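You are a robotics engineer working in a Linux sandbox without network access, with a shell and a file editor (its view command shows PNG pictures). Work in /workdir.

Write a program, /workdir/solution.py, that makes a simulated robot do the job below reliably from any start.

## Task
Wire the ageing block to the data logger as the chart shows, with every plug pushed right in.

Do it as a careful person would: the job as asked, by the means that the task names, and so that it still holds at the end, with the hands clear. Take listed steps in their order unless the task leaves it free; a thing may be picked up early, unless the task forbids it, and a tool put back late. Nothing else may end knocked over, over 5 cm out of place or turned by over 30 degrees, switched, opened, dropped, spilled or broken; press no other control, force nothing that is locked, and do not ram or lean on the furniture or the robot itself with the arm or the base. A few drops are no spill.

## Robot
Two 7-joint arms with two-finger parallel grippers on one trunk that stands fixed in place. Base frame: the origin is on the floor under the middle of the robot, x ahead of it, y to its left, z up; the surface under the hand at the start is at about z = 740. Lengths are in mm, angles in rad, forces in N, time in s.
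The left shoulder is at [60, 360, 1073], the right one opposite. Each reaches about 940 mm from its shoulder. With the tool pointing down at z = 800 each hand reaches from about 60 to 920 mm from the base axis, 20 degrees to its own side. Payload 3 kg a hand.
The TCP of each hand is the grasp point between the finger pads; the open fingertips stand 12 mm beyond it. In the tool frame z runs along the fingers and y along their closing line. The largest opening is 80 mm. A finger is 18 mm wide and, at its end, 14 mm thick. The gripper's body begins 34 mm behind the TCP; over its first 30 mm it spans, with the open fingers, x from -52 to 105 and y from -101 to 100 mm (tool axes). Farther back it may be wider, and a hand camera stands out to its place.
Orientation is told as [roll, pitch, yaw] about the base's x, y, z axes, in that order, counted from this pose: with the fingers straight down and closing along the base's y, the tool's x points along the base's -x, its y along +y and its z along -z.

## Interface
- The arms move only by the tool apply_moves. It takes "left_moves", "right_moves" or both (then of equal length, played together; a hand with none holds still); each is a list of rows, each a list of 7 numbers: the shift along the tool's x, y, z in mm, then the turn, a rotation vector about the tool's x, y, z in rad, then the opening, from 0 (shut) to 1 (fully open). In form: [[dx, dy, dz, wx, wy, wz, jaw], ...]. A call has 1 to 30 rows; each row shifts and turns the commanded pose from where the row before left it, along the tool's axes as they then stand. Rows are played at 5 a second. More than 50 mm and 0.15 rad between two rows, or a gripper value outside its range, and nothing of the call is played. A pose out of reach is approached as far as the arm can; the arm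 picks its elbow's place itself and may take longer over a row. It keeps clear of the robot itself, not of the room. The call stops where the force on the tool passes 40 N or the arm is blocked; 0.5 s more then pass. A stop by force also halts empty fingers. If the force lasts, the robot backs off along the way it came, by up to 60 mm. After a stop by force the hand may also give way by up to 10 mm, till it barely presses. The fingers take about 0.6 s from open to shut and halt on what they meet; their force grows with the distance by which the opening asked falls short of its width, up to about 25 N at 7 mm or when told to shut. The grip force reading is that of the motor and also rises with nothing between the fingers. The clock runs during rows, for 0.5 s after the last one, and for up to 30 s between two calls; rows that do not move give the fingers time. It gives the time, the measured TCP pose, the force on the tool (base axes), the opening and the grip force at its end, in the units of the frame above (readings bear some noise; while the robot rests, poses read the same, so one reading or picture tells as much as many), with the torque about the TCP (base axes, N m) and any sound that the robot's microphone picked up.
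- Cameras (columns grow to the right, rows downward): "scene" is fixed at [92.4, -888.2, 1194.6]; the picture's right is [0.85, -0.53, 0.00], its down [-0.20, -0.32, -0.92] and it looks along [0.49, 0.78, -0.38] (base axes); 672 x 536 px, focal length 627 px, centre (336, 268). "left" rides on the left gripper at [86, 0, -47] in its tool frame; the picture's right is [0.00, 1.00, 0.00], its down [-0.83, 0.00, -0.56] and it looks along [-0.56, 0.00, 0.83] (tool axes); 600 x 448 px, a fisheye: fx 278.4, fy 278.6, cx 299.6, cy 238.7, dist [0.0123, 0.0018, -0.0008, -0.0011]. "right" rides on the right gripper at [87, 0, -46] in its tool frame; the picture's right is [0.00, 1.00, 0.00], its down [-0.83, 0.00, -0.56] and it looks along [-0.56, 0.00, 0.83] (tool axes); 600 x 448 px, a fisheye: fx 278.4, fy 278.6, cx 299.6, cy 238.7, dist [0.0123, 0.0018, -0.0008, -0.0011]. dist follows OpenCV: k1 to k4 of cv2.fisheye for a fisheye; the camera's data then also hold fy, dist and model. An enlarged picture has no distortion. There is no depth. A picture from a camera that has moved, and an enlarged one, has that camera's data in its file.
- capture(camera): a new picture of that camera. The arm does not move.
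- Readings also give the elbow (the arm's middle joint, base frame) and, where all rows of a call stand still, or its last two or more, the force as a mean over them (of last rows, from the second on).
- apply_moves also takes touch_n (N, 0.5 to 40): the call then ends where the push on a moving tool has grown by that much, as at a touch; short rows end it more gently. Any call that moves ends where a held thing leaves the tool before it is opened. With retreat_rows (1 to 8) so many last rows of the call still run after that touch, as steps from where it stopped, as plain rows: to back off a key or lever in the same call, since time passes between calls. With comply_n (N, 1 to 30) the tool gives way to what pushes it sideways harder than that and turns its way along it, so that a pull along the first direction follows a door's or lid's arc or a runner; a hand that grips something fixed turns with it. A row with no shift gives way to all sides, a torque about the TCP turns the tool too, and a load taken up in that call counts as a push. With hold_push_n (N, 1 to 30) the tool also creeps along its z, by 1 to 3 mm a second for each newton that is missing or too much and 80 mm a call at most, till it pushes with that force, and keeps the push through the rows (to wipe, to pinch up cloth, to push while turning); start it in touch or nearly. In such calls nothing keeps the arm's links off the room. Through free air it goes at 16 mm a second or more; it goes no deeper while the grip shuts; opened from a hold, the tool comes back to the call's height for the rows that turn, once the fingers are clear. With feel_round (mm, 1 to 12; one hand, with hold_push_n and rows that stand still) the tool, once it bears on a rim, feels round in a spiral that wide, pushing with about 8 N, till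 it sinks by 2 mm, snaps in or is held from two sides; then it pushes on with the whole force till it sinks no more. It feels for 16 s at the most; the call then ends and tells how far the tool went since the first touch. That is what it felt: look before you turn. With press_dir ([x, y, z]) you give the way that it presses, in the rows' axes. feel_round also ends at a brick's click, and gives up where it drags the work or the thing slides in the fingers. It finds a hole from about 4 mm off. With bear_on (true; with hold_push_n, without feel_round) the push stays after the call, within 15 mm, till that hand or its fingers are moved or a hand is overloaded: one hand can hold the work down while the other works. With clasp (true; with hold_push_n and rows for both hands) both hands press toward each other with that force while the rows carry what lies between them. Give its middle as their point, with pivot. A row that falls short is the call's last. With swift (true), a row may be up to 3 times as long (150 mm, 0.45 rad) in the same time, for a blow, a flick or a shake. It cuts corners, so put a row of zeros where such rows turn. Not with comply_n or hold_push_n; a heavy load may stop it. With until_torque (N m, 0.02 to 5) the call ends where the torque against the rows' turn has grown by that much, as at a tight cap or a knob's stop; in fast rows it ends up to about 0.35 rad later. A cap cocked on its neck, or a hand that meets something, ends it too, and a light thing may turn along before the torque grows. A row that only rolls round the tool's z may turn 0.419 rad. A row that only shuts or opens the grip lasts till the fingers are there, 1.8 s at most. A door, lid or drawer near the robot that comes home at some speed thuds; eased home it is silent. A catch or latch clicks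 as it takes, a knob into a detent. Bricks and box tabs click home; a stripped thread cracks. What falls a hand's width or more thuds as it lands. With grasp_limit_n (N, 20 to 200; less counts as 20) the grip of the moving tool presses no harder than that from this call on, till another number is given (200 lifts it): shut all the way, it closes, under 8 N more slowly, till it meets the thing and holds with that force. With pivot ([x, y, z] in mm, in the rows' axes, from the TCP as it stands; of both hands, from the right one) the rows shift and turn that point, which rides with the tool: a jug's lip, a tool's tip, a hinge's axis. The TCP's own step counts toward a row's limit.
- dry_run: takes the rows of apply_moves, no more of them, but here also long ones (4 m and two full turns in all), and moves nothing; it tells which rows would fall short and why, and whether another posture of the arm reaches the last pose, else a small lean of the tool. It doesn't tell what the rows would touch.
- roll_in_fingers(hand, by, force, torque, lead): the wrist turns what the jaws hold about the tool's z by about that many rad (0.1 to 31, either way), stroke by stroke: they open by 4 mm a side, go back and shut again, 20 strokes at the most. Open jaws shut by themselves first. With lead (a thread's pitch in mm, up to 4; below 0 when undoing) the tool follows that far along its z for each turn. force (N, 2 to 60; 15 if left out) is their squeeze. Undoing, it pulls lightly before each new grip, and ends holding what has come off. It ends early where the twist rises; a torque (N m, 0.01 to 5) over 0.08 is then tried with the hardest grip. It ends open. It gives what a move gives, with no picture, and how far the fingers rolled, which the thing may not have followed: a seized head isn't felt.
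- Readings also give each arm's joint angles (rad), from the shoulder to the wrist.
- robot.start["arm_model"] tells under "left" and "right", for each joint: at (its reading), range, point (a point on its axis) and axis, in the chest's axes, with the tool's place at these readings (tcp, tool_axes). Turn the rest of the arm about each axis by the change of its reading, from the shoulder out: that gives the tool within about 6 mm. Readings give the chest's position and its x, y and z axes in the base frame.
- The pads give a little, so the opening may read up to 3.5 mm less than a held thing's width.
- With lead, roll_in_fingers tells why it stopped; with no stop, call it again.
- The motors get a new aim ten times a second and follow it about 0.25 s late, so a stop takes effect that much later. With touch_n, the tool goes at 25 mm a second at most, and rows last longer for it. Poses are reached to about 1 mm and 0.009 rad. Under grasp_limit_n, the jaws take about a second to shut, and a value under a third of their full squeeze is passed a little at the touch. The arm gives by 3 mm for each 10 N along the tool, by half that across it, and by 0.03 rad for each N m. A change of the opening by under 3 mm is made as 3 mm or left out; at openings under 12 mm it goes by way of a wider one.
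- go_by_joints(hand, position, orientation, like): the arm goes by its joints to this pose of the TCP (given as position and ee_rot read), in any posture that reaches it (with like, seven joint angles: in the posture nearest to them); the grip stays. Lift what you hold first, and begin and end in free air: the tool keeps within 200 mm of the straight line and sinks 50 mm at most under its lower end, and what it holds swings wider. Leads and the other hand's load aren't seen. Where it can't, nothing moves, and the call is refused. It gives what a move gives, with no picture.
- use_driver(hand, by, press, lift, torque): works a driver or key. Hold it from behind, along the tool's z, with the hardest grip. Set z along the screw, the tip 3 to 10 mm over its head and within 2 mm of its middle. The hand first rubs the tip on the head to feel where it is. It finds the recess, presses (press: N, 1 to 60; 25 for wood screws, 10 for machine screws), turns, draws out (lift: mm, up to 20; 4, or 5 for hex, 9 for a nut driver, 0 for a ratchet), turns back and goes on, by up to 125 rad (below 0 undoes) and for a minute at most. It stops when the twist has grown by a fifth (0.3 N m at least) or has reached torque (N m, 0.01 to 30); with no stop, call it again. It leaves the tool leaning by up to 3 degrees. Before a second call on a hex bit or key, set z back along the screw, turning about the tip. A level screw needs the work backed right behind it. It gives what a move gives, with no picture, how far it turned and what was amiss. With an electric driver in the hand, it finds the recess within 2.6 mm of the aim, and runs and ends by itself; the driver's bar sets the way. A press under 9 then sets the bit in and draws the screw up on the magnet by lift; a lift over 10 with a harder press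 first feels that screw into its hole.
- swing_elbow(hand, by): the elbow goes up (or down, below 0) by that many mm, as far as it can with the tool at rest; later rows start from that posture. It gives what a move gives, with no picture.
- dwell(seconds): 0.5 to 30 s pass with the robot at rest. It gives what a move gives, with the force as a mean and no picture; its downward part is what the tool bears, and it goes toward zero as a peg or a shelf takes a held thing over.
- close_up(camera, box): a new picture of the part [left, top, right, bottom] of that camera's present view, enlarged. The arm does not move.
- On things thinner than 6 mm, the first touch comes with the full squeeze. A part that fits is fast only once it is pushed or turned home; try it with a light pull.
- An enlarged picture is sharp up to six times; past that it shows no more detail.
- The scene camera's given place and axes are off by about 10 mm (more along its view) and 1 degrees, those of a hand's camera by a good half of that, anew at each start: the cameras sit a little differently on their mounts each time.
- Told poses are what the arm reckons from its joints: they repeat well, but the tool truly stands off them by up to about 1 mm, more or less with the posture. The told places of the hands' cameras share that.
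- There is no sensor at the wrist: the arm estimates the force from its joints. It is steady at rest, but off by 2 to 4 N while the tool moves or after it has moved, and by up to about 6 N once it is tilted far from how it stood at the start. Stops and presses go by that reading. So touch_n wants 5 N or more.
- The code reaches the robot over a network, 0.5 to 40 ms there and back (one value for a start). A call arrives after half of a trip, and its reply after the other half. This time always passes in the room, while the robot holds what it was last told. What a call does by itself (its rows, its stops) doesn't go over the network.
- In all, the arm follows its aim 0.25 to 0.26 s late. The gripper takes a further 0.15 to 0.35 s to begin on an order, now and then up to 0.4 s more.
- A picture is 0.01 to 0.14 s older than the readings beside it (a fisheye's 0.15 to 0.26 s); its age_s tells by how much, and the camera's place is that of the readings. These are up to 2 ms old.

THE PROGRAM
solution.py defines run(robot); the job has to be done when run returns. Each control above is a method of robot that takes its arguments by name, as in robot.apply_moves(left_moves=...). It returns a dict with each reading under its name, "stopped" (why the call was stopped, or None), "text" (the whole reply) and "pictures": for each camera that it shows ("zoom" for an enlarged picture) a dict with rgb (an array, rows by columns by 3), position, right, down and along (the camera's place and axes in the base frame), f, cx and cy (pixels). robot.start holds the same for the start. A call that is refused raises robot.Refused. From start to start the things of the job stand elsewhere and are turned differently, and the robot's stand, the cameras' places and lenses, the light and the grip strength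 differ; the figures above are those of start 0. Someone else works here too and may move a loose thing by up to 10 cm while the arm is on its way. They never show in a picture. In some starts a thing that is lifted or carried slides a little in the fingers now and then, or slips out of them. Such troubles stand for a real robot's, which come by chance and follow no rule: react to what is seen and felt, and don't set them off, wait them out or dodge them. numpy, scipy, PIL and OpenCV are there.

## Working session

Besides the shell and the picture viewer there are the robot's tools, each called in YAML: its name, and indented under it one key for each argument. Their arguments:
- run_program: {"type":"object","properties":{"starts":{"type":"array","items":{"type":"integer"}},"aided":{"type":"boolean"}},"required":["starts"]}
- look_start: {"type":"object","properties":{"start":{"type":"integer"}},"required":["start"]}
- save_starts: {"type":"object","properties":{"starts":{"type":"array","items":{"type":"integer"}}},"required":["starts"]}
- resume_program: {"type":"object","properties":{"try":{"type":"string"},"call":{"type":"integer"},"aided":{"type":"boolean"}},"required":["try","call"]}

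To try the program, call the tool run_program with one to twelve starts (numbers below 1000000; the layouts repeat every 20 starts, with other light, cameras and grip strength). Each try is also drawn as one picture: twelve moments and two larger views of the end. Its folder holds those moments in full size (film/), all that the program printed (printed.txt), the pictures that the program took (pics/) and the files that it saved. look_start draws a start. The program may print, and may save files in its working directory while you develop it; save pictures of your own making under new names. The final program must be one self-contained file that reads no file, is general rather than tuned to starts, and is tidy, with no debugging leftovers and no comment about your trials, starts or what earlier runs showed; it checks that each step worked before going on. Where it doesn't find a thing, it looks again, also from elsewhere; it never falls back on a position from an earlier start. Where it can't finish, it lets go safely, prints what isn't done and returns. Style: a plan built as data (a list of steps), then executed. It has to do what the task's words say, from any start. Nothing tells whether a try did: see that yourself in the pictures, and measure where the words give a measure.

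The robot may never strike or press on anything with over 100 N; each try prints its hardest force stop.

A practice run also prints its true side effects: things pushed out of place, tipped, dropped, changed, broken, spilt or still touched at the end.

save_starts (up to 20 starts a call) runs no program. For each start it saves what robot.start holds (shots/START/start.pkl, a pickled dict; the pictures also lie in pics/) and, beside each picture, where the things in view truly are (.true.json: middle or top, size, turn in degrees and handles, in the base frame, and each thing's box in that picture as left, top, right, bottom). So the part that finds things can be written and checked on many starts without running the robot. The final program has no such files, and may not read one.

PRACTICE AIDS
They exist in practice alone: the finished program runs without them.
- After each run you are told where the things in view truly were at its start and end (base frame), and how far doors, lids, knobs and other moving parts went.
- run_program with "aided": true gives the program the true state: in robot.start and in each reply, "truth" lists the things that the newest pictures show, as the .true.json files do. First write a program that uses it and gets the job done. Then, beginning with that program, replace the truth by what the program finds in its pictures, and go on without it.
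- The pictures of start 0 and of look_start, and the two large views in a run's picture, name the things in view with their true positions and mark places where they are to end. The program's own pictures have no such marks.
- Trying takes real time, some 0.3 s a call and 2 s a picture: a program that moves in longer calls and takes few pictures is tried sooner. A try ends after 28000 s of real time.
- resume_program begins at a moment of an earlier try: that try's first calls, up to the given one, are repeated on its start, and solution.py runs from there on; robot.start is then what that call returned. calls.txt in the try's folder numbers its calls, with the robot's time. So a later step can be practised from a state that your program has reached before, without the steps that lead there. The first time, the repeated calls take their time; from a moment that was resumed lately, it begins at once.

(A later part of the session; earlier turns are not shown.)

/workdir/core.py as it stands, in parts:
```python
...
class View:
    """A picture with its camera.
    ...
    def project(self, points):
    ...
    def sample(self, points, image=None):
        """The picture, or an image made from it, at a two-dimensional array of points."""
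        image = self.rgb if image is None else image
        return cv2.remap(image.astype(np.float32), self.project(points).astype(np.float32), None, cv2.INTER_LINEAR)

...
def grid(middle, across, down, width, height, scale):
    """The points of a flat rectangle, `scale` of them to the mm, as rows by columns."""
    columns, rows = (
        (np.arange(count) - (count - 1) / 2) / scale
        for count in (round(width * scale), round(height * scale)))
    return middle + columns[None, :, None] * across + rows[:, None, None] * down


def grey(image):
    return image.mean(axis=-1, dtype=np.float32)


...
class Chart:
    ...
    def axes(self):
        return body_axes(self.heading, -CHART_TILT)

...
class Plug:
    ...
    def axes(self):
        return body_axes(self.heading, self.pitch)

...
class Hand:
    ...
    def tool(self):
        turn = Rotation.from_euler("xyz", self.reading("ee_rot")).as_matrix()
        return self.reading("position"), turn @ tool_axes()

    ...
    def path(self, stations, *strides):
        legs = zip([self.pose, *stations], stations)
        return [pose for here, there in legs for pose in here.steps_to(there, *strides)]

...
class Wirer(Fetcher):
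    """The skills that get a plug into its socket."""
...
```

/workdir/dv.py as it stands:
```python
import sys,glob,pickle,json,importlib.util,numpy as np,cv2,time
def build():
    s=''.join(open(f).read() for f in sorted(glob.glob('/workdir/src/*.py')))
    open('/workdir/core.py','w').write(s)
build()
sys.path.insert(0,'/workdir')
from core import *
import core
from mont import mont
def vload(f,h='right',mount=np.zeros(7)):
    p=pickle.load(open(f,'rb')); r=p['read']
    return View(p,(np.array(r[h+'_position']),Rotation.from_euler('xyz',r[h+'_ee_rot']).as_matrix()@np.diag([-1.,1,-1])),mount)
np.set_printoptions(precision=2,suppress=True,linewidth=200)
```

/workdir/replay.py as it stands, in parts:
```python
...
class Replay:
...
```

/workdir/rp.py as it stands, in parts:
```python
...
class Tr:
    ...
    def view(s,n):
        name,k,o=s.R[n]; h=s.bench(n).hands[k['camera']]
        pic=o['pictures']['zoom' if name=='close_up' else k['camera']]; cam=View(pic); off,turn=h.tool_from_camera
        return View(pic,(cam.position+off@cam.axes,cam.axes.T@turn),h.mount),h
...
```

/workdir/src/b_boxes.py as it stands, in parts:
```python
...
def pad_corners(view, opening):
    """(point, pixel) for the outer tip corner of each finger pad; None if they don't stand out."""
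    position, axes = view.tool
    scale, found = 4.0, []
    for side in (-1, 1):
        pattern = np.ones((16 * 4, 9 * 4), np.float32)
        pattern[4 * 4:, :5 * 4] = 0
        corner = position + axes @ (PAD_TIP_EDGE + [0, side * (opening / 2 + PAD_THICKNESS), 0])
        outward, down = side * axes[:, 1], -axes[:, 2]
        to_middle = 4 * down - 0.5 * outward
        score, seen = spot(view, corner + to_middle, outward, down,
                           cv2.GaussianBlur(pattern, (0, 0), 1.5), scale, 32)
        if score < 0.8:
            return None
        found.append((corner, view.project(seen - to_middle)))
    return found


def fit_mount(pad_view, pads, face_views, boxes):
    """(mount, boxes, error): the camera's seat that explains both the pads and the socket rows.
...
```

```bash
cd /workdir; cat src/d_leads.py; cat t21.py; cat rp.py; cat replay.py; cat lg; cat sm; cat ov2.py
```

```text
# ---------------------------------------------------------------- plugs and cords

PLUG_HALF = np.array([PLUG_LENGTH, PLUG_WIDTH, PLUG_HEIGHT]) / 2
PLUG_ROUNDING = 1.2

# Points along a cuboid's twelve edges, as (edge direction, the two faces that meet, share of the way).
EDGE_WAYS, EDGE_SIDES, EDGE_SHARES = map(np.array, zip(*[
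    (np.eye(3)[axis], np.insert(sides, axis, 0.0), share)
    for axis, count in enumerate((8, 8, 3)) for sides in product((-1.0, 1.0), repeat=2)
    for share in (np.arange(count) + 0.5) / count * 2 - 1]))


@dataclass
class Plug:
    """`centre` is the middle of the body; the pins point along `heading`."""
    colour: str
    centre: np.ndarray
    heading: float
    pitch: float = 0.0
    on_side: bool = False

    @property
    def axes(self):
        return body_axes(self.heading, self.pitch)

    @property
    def half(self):
        return PLUG_HALF[[0, 2, 1]] if self.on_side else PLUG_HALF

    def lying(self, on_side=False):
        """The plug at the same place on the table, flat or on its side."""
        plug = replace(self, on_side=on_side)
        return replace(plug, centre=at_height(self.centre, plug.half[2]))

    def point(self, forward):
        return self.centre + forward * self.axes[:, 0]

    def solid(self):
        front, back = PLUG_LENGTH / 2 + PIN_LENGTH, PLUG_LENGTH / 2 + RELIEF_LENGTH
        return Solid.spanning(self.centre, self.axes, (-back, *-self.half[1:]), (front, *self.half[1:]))


def likeness(shades, colour):
    """From 0 to 1: how much each pixel, given as a share of the table's, looks like a lead's colour."""
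    level = grey(shades)
    tint = shades - level[..., None]
    if colour == "black":
        strength = np.linalg.norm(tint, axis=-1) / (level + 0.1)
        return np.clip(-np.log(level + 1e-3) / np.log(4.0), 0, 1) * np.clip(1.3 - 3.0 * strength, 0, 1)
    wanted = np.array(COLOURS[colour], np.float32) - np.mean(COLOURS[colour], dtype=np.float32)
    along = tint @ wanted / (wanted @ wanted)
    astray = np.linalg.norm(tint - along[..., None] * wanted, axis=-1) / np.linalg.norm(wanted)
    return np.clip(1.25 * (along - 1.5 * np.maximum(astray - 0.2 * along, 0)), 0, 1)


def outline_contrast(view, image, centres, axes, half, step):
    """For many places of a plug's body: how much `image` falls off across its outline."""
    inner = half - PLUG_ROUNDING
    points = (EDGE_SIDES + EDGE_SHARES[:, None] * EDGE_WAYS) * inner
    rays = points - np.einsum("nji,nj->ni", axes, view.position - centres)[:, None]
    outward = np.cross(EDGE_WAYS, rays)
    breadth = np.linalg.norm(outward, axis=-1, keepdims=True) + 1e-9
    outward *= np.sign((outward * EDGE_SIDES).sum(axis=-1, keepdims=True)) / breadth
    on_outline = (rays * EDGE_SIDES + EDGE_WAYS).prod(axis=-1) < 0
    weights = on_outline * breadth[..., 0] * (EDGE_WAYS @ (inner / [8, 8, 3]))
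    inside, outside = (
        view.sample(centres[:, None] + (points + (PLUG_ROUNDING + off) * outward) @ axes.transpose(0, 2, 1), image)
        for off in (-step, step))
    return ((inside - outside) * weights).sum(axis=1) / weights.sum(axis=1)


def fit_plug(view, image, guess, spread, stiffness=0.01):
    """(plug, contrast): the place near `guess` whose outline fits a likeness image best.

    `spread` tells how far off the guess may be: forward, left, up, in heading and in pitch.
    """
    spread, random = np.array(spread, float), np.random.default_rng(0)
    tries = random.uniform(-1.5, 1.5, (1500, 5))
    for step in (2.5, 2.0, 1.5, 1.0, 0.8, 0.7, 0.7):
        changes = tries * spread
        centres = guess.centre + changes[:, :3] @ guess.axes.T
        angles = changes[:, 3:] + [guess.heading, guess.pitch]
        contrast = outline_contrast(view, image, centres, body_axes(*angles.T), guess.half, step)
        order = np.argsort(stiffness * (tries[:, spread > 0] ** 2).sum(axis=1) - contrast)
        best = tries[order[:25]]
        tries = np.r_[best, np.tile(best, (15, 1)) + 0.6 * (random.permutation(best, axis=0)[random.integers(25, size=375)]
                                                            - best[random.integers(25, size=375)])]
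    first = order[0]
    plug = replace(guess, centre=centres[first], heading=wrap(angles[first, 0]), pitch=angles[first, 1])
    return plug, float(contrast[first])


def fit_lying(view, image, guess, spread, stiffness=0.01):
    """The same for a plug on the table, which may lie flat or on its side."""
    flat, upright = (fit_plug(view, image, guess.lying(on_side), spread, stiffness) for on_side in (False, True))
    return flat if flat[1] > 0.9 * upright[1] else upright


def reshaped(mask, *steps):
    """A mask after closing (size above 0) or opening (below 0) it with squares, step by step."""
    for size in steps:
        mask = cv2.morphologyEx(np.uint8(mask), cv2.MORPH_CLOSE if size > 0 else cv2.MORPH_OPEN, np.ones([abs(size)] * 2))
    return mask > 0


def flat_grid(middle, width, scale):
    return grid(middle, np.array([1, 0, 0]), np.array([0, 1, 0]), width, width, scale)


def table_shade(view):
    """The colour of the table top in a picture that looks down on it."""
    points = flat_grid(at_height(view.position + [100, 0, 0], 0), 400, 0.2)
    colours = view.sample(points)[view.shows(points)]
    low, high = np.percentile(grey(colours), (55, 85))
    return np.median(colours[(grey(colours) >= low) & (grey(colours) <= high)], axis=0)


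class TableMap:
    """The table as one picture shows it, laid out flat at a pixel to the mm."""

    def __init__(self, view, shade, solids, reach):
        self.view = view
        self.points = flat_grid(at_height(view.position, 3.0), 2 * reach, 1)
        self.shades = view.rgb.astype(np.float32) / shade
        self.flat = view.sample(self.points, self.shades)
        shown = view.shows(self.points)
        hidden = shown & (view.sample(self.points, view.covered(solids)) > 0)
        level = grey(self.flat)
        lit = cv2.blur(cv2.morphologyEx(level, cv2.MORPH_CLOSE, np.ones((45, 45))), (15, 15))
        tinted = np.linalg.norm(cv2.blur(self.flat - level[..., None], (3, 3)), axis=-1) > 0.12
        plain = shown & ~tinted & (level > 0.42) & (level < 1.5) & (level > 0.6 * lit)
        self.top = reshaped(plain | hidden, 11, -41, 91) & shown & ~hidden
        self.bare = self.top & plain
        self.empty = self.bare | shown & ~hidden & ~self.top    # bare, or beyond the edge
        self.low = ~reshaped(~self.empty, -8)                   # nothing bulkier than a cord

    def at(self, layer, points):
        """A layer's values under some points; zero off the map."""
        pixels = np.round(np.asarray(points)[..., 1::-1] - self.points[0, 0, 1::-1]).astype(int)
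        inside = ((pixels >= 0) & (pixels < len(layer))).all(axis=-1)
        return layer[tuple(np.moveaxis(np.clip(pixels, 0, len(layer) - 1), -1, 0))] * inside

    def plugs(self, colour):
        """The plugs of one colour that lie in view."""
        image = likeness(self.shades, colour)
        patch = reshaped((likeness(self.flat, colour) > 0.5) & self.top, 5)
        found = []
        for _ in range(6):
            _, deepest, _, (column, row) = cv2.minMaxLoc(cv2.distanceTransform(np.uint8(patch), cv2.DIST_L2, 5))
            if deepest < 5.5:
                break
            guess = Plug(colour, at_height(self.points[row, column], PLUG_HEIGHT / 2), 0.0)
            plug, contrast = fit_lying(self.view, image, guess, (9, 9, 0, 62, 0), stiffness=0.0)
            ends = [self.tail(image, replace(plug, heading=plug.heading + turn)) for turn in (0, 180)]
            if contrast > 0.15 and max(ends) > 0.5:
                found.append(replace(plug, heading=wrap(plug.heading + 180 * np.argmax(ends))))
            patch &= ~self.behind([Solid(place.centre, place.axes, place.half) for place in (guess, plug)])
        return found

    def shadows(self, points):
        """Where points above the table appear on the map."""
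        eye = self.view.position
        return eye + (points - eye) * (self.points[0, 0, 2] - eye[2]) / (points - eye)[..., 2:]

    def behind(self, solids):
        """The part of the map that some cuboids hide."""
        mask = np.zeros(self.top.shape, np.uint8)
        for solid in solids:
            pixels = np.round(self.shadows(solid.corners(1.5)) - self.points[0, 0])[:, :2]
            cv2.fillConvexPoly(mask, cv2.convexHull(np.int32(pixels)), 1)
        return mask > 0

    def outside(self, layer, middle, heading, length, width):
        """The area, in square mm, of a rectangle that a layer does not cover."""
        points = grid(middle, ahead(heading), leftward(heading), length, width, 0.5)
        return 4 * int((self.at(layer, points) == 0).sum())

    def tail(self, image, plug):
        """How clearly the dark sleeve and then the cord leave the plug's back."""
        forward, left, _ = plug.axes.T
        sleeve = self.view.sample(grid(plug.point(-21.5), forward, left, 3, 3, 1), grey(self.shades)).mean()
        cord = self.view.sample(grid(plug.point(-32), forward, left, 12, 9, 1), image).max(axis=0).mean()
        return (cord + np.clip(1.3 - 1.5 * sleeve, 0, 1)) / 2

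    def cord(self, plug):
        """(point, heading toward the plug) every 6 mm along its cord, as far as it can be followed."""
        image = cv2.blur(likeness(self.flat, plug.colour) * self.top, (3, 3))
        point, heading, course, lost = self.shadows(plug.point(-26)), plug.heading, [], 0
        turns, steps = np.arange(-40, 41, 4), np.arange(3, 19, 3)[:, None]
        while len(course) < 75 and lost < 4:
            ways = np.array([ahead(heading + turn) for turn in turns])
            evidence = self.at(image, point - steps * ways[:, None]) @ np.linspace(1.5, 0.5, 6) / 6
            best = np.argmax(evidence - 0.002 * np.abs(turns))
            point, heading = point - 6 * ways[best], heading + turns[best]
            lost = lost + 1 if evidence[best] < 0.2 else 0
            course.append((at_height(point, 2.0), heading))
        return course[:len(course) - lost]

    def under(self, course):
        """The part of the map that a cord hides."""
        return self.behind([Solid(point, body_axes(heading), np.array([5, 2.5, 2])) for point, heading in course])


from replay import *
r=Replay(sys.argv[1]); b=Wirer(r)
fm=core.fit_mount
def g(pv,pads,seen,boxes):
    o=fm(pv,pads,seen,boxes); print('mount',o[0][:3],np.degrees(o[0][3:6]),o[0][6],'err',o[2],[(x.middle,x.heading) for x in o[1]])
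    if seen: print(' pads',pv.remounted(o[0]).miss(*map(np.array,zip(*pads))).ravel())
    for v,s in seen: print('  ',[(''.join(m[0] for m in mk),np.linalg.norm(mark_misses(bx,v.remounted(o[0]),mk),axis=1).round(1)) for bx,mk in zip(o[1],s) if mk])
    g.pv=pv; g.pads=pads; g.seen=seen
    return o
core.fit_mount=g
try: b.calibrate('left')
except Trouble as t: print(t)
im=bgr(g.pv)
for _,p in g.pads: cv2.circle(im,tuple(np.int32(p)),3,(0,0,255),1)
ims=[im]
for v,s in g.seen:
    im=bgr(v)
    for mk in s:
        for *_,p in mk: cv2.circle(im,tuple(np.int32(p)),2,(0,0,255),-1)
    ims.append(im)
mont(ims,'v/m.png',3)
print([(t['name'],t['centre'],t['yaw']) for t in r.R[r.n][2]['truth'] if t['name'] in('data logger','ageing block')])
from dv import *
class Tr:
    def __init__(s,run):
        s.run=run; f=open(f'/workdir/runs/{run}/rec.pkl','rb'); R=[]
        while 1:
            try: R.append(pickle.load(f))
            except Exception: break
        st=sorted((pickle.load(open(p,'rb')) for p in glob.glob(f'/workdir/runs/{run}/state_*.pkl')),key=lambda x:x[0])
        s.states=st; s.off=0
        l=next(l for l in open(f'/workdir/runs/{run}/log.txt') if l.startswith('#')); s.off=int(l.split()[0][1:])-1
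        s.R={i+s.off:r for i,r in enumerate(R)}
    def bench(s,n): return [b for k,b in s.states if k<=n][-1] if s.states[0][0]<=n else s.states[0][1]
    def view(s,n):
        name,k,o=s.R[n]; h=s.bench(n).hands[k['camera']]
        pic=o['pictures']['zoom' if name=='close_up' else k['camera']]; cam=View(pic); off,turn=h.tool_from_camera
        return View(pic,(cam.position+off@cam.axes,cam.axes.T@turn),h.mount),h
    def truth(s,n,name=''): return [t for t in s.R[n][2].get('truth',[]) if name in t['name']]
    def pics(s): return [n for n,r in s.R.items() if r[0] in('capture','close_up')]
def bgr(v): return np.ascontiguousarray(v.rgb[...,::-1])
def draw(im,v,plug,col=(0,255,255),z=1):
    C=Solid(plug.centre,plug.axes,PLUG_HALF).corners()
    for i in range(8):
        for b in(1,2,4):
            if i&b==0: cv2.line(im,*[tuple(np.int32((v.project(C[j])+.5)*z*16-8)) for j in(i,i|b)],col,1,cv2.LINE_AA,4)
def tplug(t):
    p=Plug(t['name'].split()[0],np.array(t['centre']),wrap(t['yaw']+90),t['tilt']-90.); p.centre=p.point(-4); return p
def gam(im,g=.7): return np.uint8(255*(im/255)**g)
"""replay recorded replies through the current code, as long as the calls are the same kind"""
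from dv import *
class Replay:
    class Refused(Exception): pass
    def __init__(s,run):
        f=open(f'/workdir/runs/{run}/rec.pkl','rb'); s.R=[]
        while 1:
            try: s.R.append(pickle.load(f))
            except Exception: break
        s.start=s.R[0][2]; s.n=0
    def __getattr__(s,name):
        def call(**k):
            s.n+=1; assert s.R[s.n][0]==name,(s.n,name,s.R[s.n][0]); return s.R[s.n][2]
        return call
#!/bin/bash
# lg run from to
sed -n "$2,$3p" /workdir/runs/$1/log.txt | sed 's/stopped in row \([0-9]*\) ([a-z]* hand): the force on the tool changed.*/TOUCH\1/; s/stopped in row \([0-9]*\) ([a-z]* hand): the force on the tool passed its limit at \([0-9]*\).*/FORCE\2/; s/, /,/g; s/; the commanded pose is now the measured one//; s/stopped in row [0-9]* ([a-z]* hand): //; s/array//g' | cut -c1-${4:-170}
#!/bin/bash
# summary of runs
for d in /workdir/runs/$1*; do echo "--- $(basename $d) calls $(grep -c '^#' $d/log.txt) pulls $(grep -c '> pull' $d/log.txt) nudges $(grep -c '> nudge' $d/log.txt) putdowns $(grep -c '> put_down' $d/log.txt) feels $(grep -c 'feel_for_hole' $d/log.txt) dry- $(grep ' dry ' $d/log.txt | grep -vc 'every row')"; grep -n "^!!\|passed its limit\|pop\|thud\|left the tool" $d/log.txt | grep -v chart: | sed 's/stopped in row \([0-9]*\) ([a-z]* hand): the force on the tool passed its limit at \([0-9]*\).*/FORCE\2/; s/, /,/g' | cut -c1-${2:-170}; tail -3 $d/printed.txt | grep -v '^[0-9]*$'; done
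"""ov2.py run:from-to ... : maps with marks, skipping duplicates"""
from ov import *
import re
ims=[]
for a in sys.argv[1:]:
    run,_,rg=a.partition(':'); T=Tr(run); lo,hi=map(int,rg.split('-'))
    lines=open(f'runs/{run}/log.txt').read().split('\n')
    for i,l in enumerate(lines):
        if 'find_plugs/map_round capture' in l and lo<=int(l.split()[0][1:])<=hi:
            n=int(l.split()[0][1:]); im,px=flat(T,n,560,380); txt=''
            for l in lines[i+1:]:
                if 'find_plugs/map_round capture' in l: break
                if l.startswith('  > ') and 'held' not in l and 'expect' not in l:
                    pts=[[float(x) for x in m.replace(',',' ').split()] for m in re.findall(r'\[([^\]]*)\]',l)]; txt+=' '+l.split()[1]
                    for p in pts: cv2.circle(im,px(p),5,(255,0,255) if 'pull' in l else (255,255,0) if 'pick' in l else (0,0,0),2)
                    if len(pts)>1: cv2.line(im,px(pts[0]),px(pts[1]),(255,0,255),1)
            cv2.putText(im,txt,(4,355),0,.55,(0,255,255),2)
            ims.append(im)
mont(ims[:16],'v/m.png',4 if len(ims)>6 else 3,300 if len(ims)>6 else 0)
```

```bash
cd /workdir; sed -i '1a from rp import bgr' t21.py; ls runs | tail -14; python t21.py 032_start13
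```

```text
031_start7
031_start8
032_start0
032_start1
032_start10
032_start12
032_start13
032_start16
032_start2
032_start20
032_start25
032_start3
032_start5
032_start9
mount [ 14.08 -17.61 -20.08] [-0.06 -0.46 -0.89] -0.009289174682740896 err 0.10614465487961874 []
mount [ 12.21 -15.91 -20.48] [-0.53 -0.78  0.17] -0.004500008600579747 err 1.2435341503039188 [(array([690.98,  12.  , 785.  ]), np.float64(-1.2010863302744772)), (array([ 672.12, -220.55,  785.  ]), np.float64(-2.5461434717501))]
 pads [-0.3  -1.54  0.44 -0.03]
   [('ABCDE', array([2. , 2. , 1.8, 1.6, 1.5])), ('12345', array([1.7, 1.6, 1.3, 1.3, 1.1]))]
   []
   [('ABCDE', array([1.1, 1. , 0.7, 1.1, 1.8])), ('12345', array([1.8, 2.2, 2.6, 2.9, 3.4]))]
   [('ABCDE', array([1. , 1. , 1.1, 1. , 1.1])), ('12345', array([1.3, 1.5, 1.5, 1.8, 1.7]))]
mount [ 12.22 -15.91 -20.47] [-0.53 -0.78  0.17] -0.004588317967816799 err 1.2441662956522697 [(array([690.97,  11.96, 785.  ]), np.float64(-1.1921049487258353)), (array([ 672.08, -220.6 ,  785.  ]), np.float64(-2.5473035642397215))]
 pads [-0.3  -1.54  0.44 -0.03]
   [('ABCDE', array([2. , 2. , 1.8, 1.6, 1.5])), ('12345', array([1.7, 1.6, 1.3, 1.3, 1.1]))]
   []
   [('ABCDE', array([1.1, 1. , 0.7, 1.1, 1.8])), ('12345', array([1.8, 2.3, 2.6, 2.9, 3.4]))]
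   [('ABCDE', array([0.9, 1. , 1.1, 1. , 1.2])), ('12345', array([1.3, 1.5, 1.6, 1.7, 1.7]))]
the left camera's pictures disagree by 1.2 mm
[('data logger', [757.0, -246.0, 790.0], -94.0)]
```

View /workdir/v/m.png

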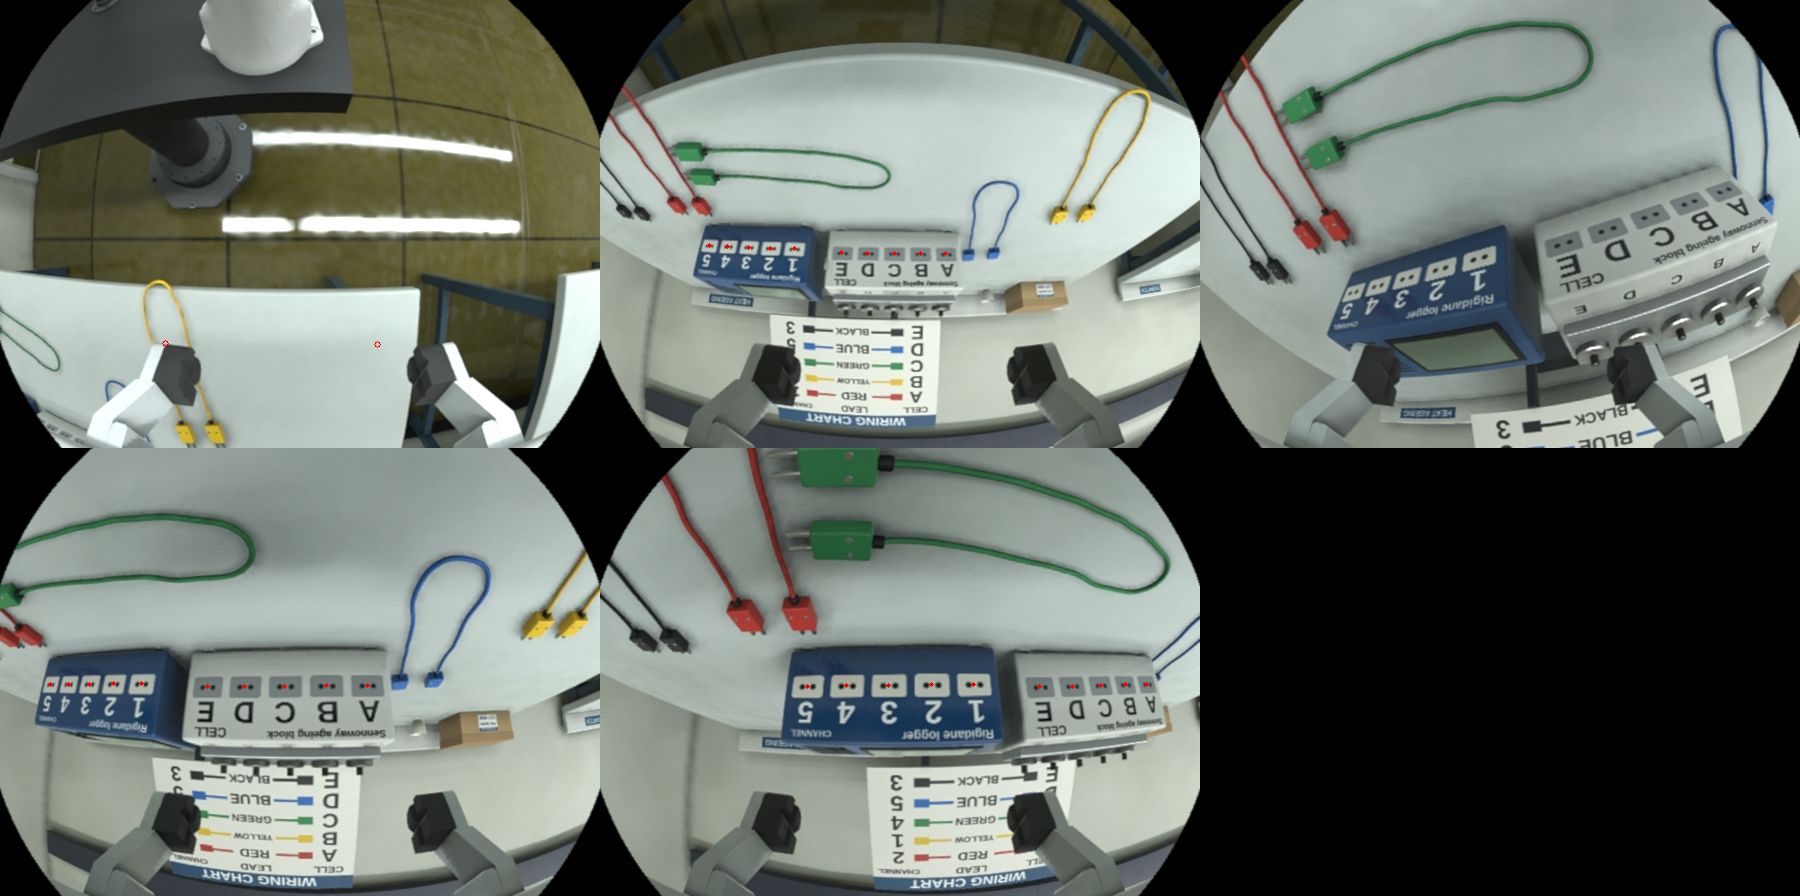

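```bash
cd /workdir; cp -r src src_old4; python - <<'E'
import re
p='src/b_boxes.py'; s=open(p).read()
s=s.replace("""        if score < 0.8:
            return None
        found.append((corner, view.project(seen - to_middle)))""","""        shown = grey(view.sample(grid(seen, outward, down, 9, 16, scale)))
        if score < 0.8 or np.median(shown[pattern == 0]) > 0.6 * np.median(shown[pattern == 1]):
            return None
        found.append((corner, view.project(seen - to_middle)))""")
open(p,'w').write(s)
E
cat > t22.py <<'E'
from replay import *
import os
out=[]
for run in sorted(os.listdir('runs')):
    if not os.path.exists(f'runs/{run}/rec.pkl') or int(run[:3])<26: continue
    L=[l for l in open(f'runs/{run}/log.txt') if 'find_pads' in l and 'capture' in l]
    if not L: continue
    r=Replay(run); b=Wirer(r); s=''
    for l in L[:6]:
        n=int(l.split()[0][1:]); name,k,o=r.R[n]; h=b.hands[k['camera']]
        pic=o['pictures'][h.name]; cam=View(pic); off,turn=h.tool_from_camera
        v=View(pic,(cam.position+off@cam.axes,cam.axes.T@turn))
        pads=pad_corners(v,80.1)
        s+=f" {h.name[0]}{v.tool[0][:2].round().astype(int)}:"+(str(fit_mount(v,pads,[],[])[0][:3].round().astype(int)) if pads else 'None')
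    print(run,s)
E
python t22.py | tail -50
```

```text
026_start0  l[459 481]:None l[419 420]:[ 0 -2  8] r[ 460 -479]:[-10   8  16]
026_start10  l[459 480]:None l[419 420]:[ 5 -2 -4] r[ 461 -479]:None r[ 420 -420]:[-1 -3 14]
031_start0  l[459 480]:None l[419 420]:[ 0 -2  8] r[ 460 -480]:[-10   8  16]
031_start1  l[459 480]:None l[420 420]:[ 4 -6  2] r[ 460 -480]:[-2  0 -1]
031_start2  l[460 480]:None l[419 420]:[-2 -1 -2] r[ 460 -480]:None r[ 419 -420]:[-2 -1 -5]
031_start5  l[459 480]:None l[420 421]:[ 2 -2 -1] r[ 459 -480]:[0 0 1]
031_start7  l[459 480]:[-1  2 -2] r[ 459 -480]:None r[ 419 -420]:[-3 -5 17]
031_start8  l[459 480]:[-3 -2  1] l[460 480]:[-3 -2  1] r[ 460 -480]:None r[ 419 -420]:[-2  7 23]
032_start0  l[459 481]:None l[419 420]:[ 0 -2  8] r[ 461 -479]:[-10   8  16]
032_start1  l[459 480]:None l[420 419]:[ 4 -6  2] r[ 460 -479]:[-2  0 -1]
032_start10  l[459 480]:None l[419 420]:[ 5 -2 -4] r[ 460 -480]:None r[ 420 -420]:[-1 -3 14]
032_start12  l[460 480]:None l[419 420]:[ 5 -5  4] r[ 460 -479]:[-6  3  5]
032_start13  l[459 481]:None l[419 421]:None l[459 480]:None l[419 421]:None l[460 480]:None l[419 421]:None
032_start16  l[459 481]:[8 3 1] r[ 460 -480]:[-5 -2 -4]
032_start2  l[459 480]:None l[420 419]:[-2 -1 -2] r[ 460 -479]:None r[ 419 -421]:[-2 -1 -5]
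032_start20  l[459 481]:None l[419 420]:[0 3 2] r[ 461 -480]:[-2 -4  7]
032_start25  l[460 480]:None l[419 420]:[-7  0 -4] r[ 460 -480]:None r[ 420 -420]:[ 5  4 -4]
032_start3  l[460 480]:[ 1 -8  2] r[ 460 -480]:[ 6  3 -5]
032_start5  l[460 480]:None l[420 420]:[ 2 -2 -1] r[ 461 -479]:[0 0 1]
032_start9  l[459 481]:None l[419 419]:[ 3 -9  3] r[ 460 -481]:[3 2 2]
```

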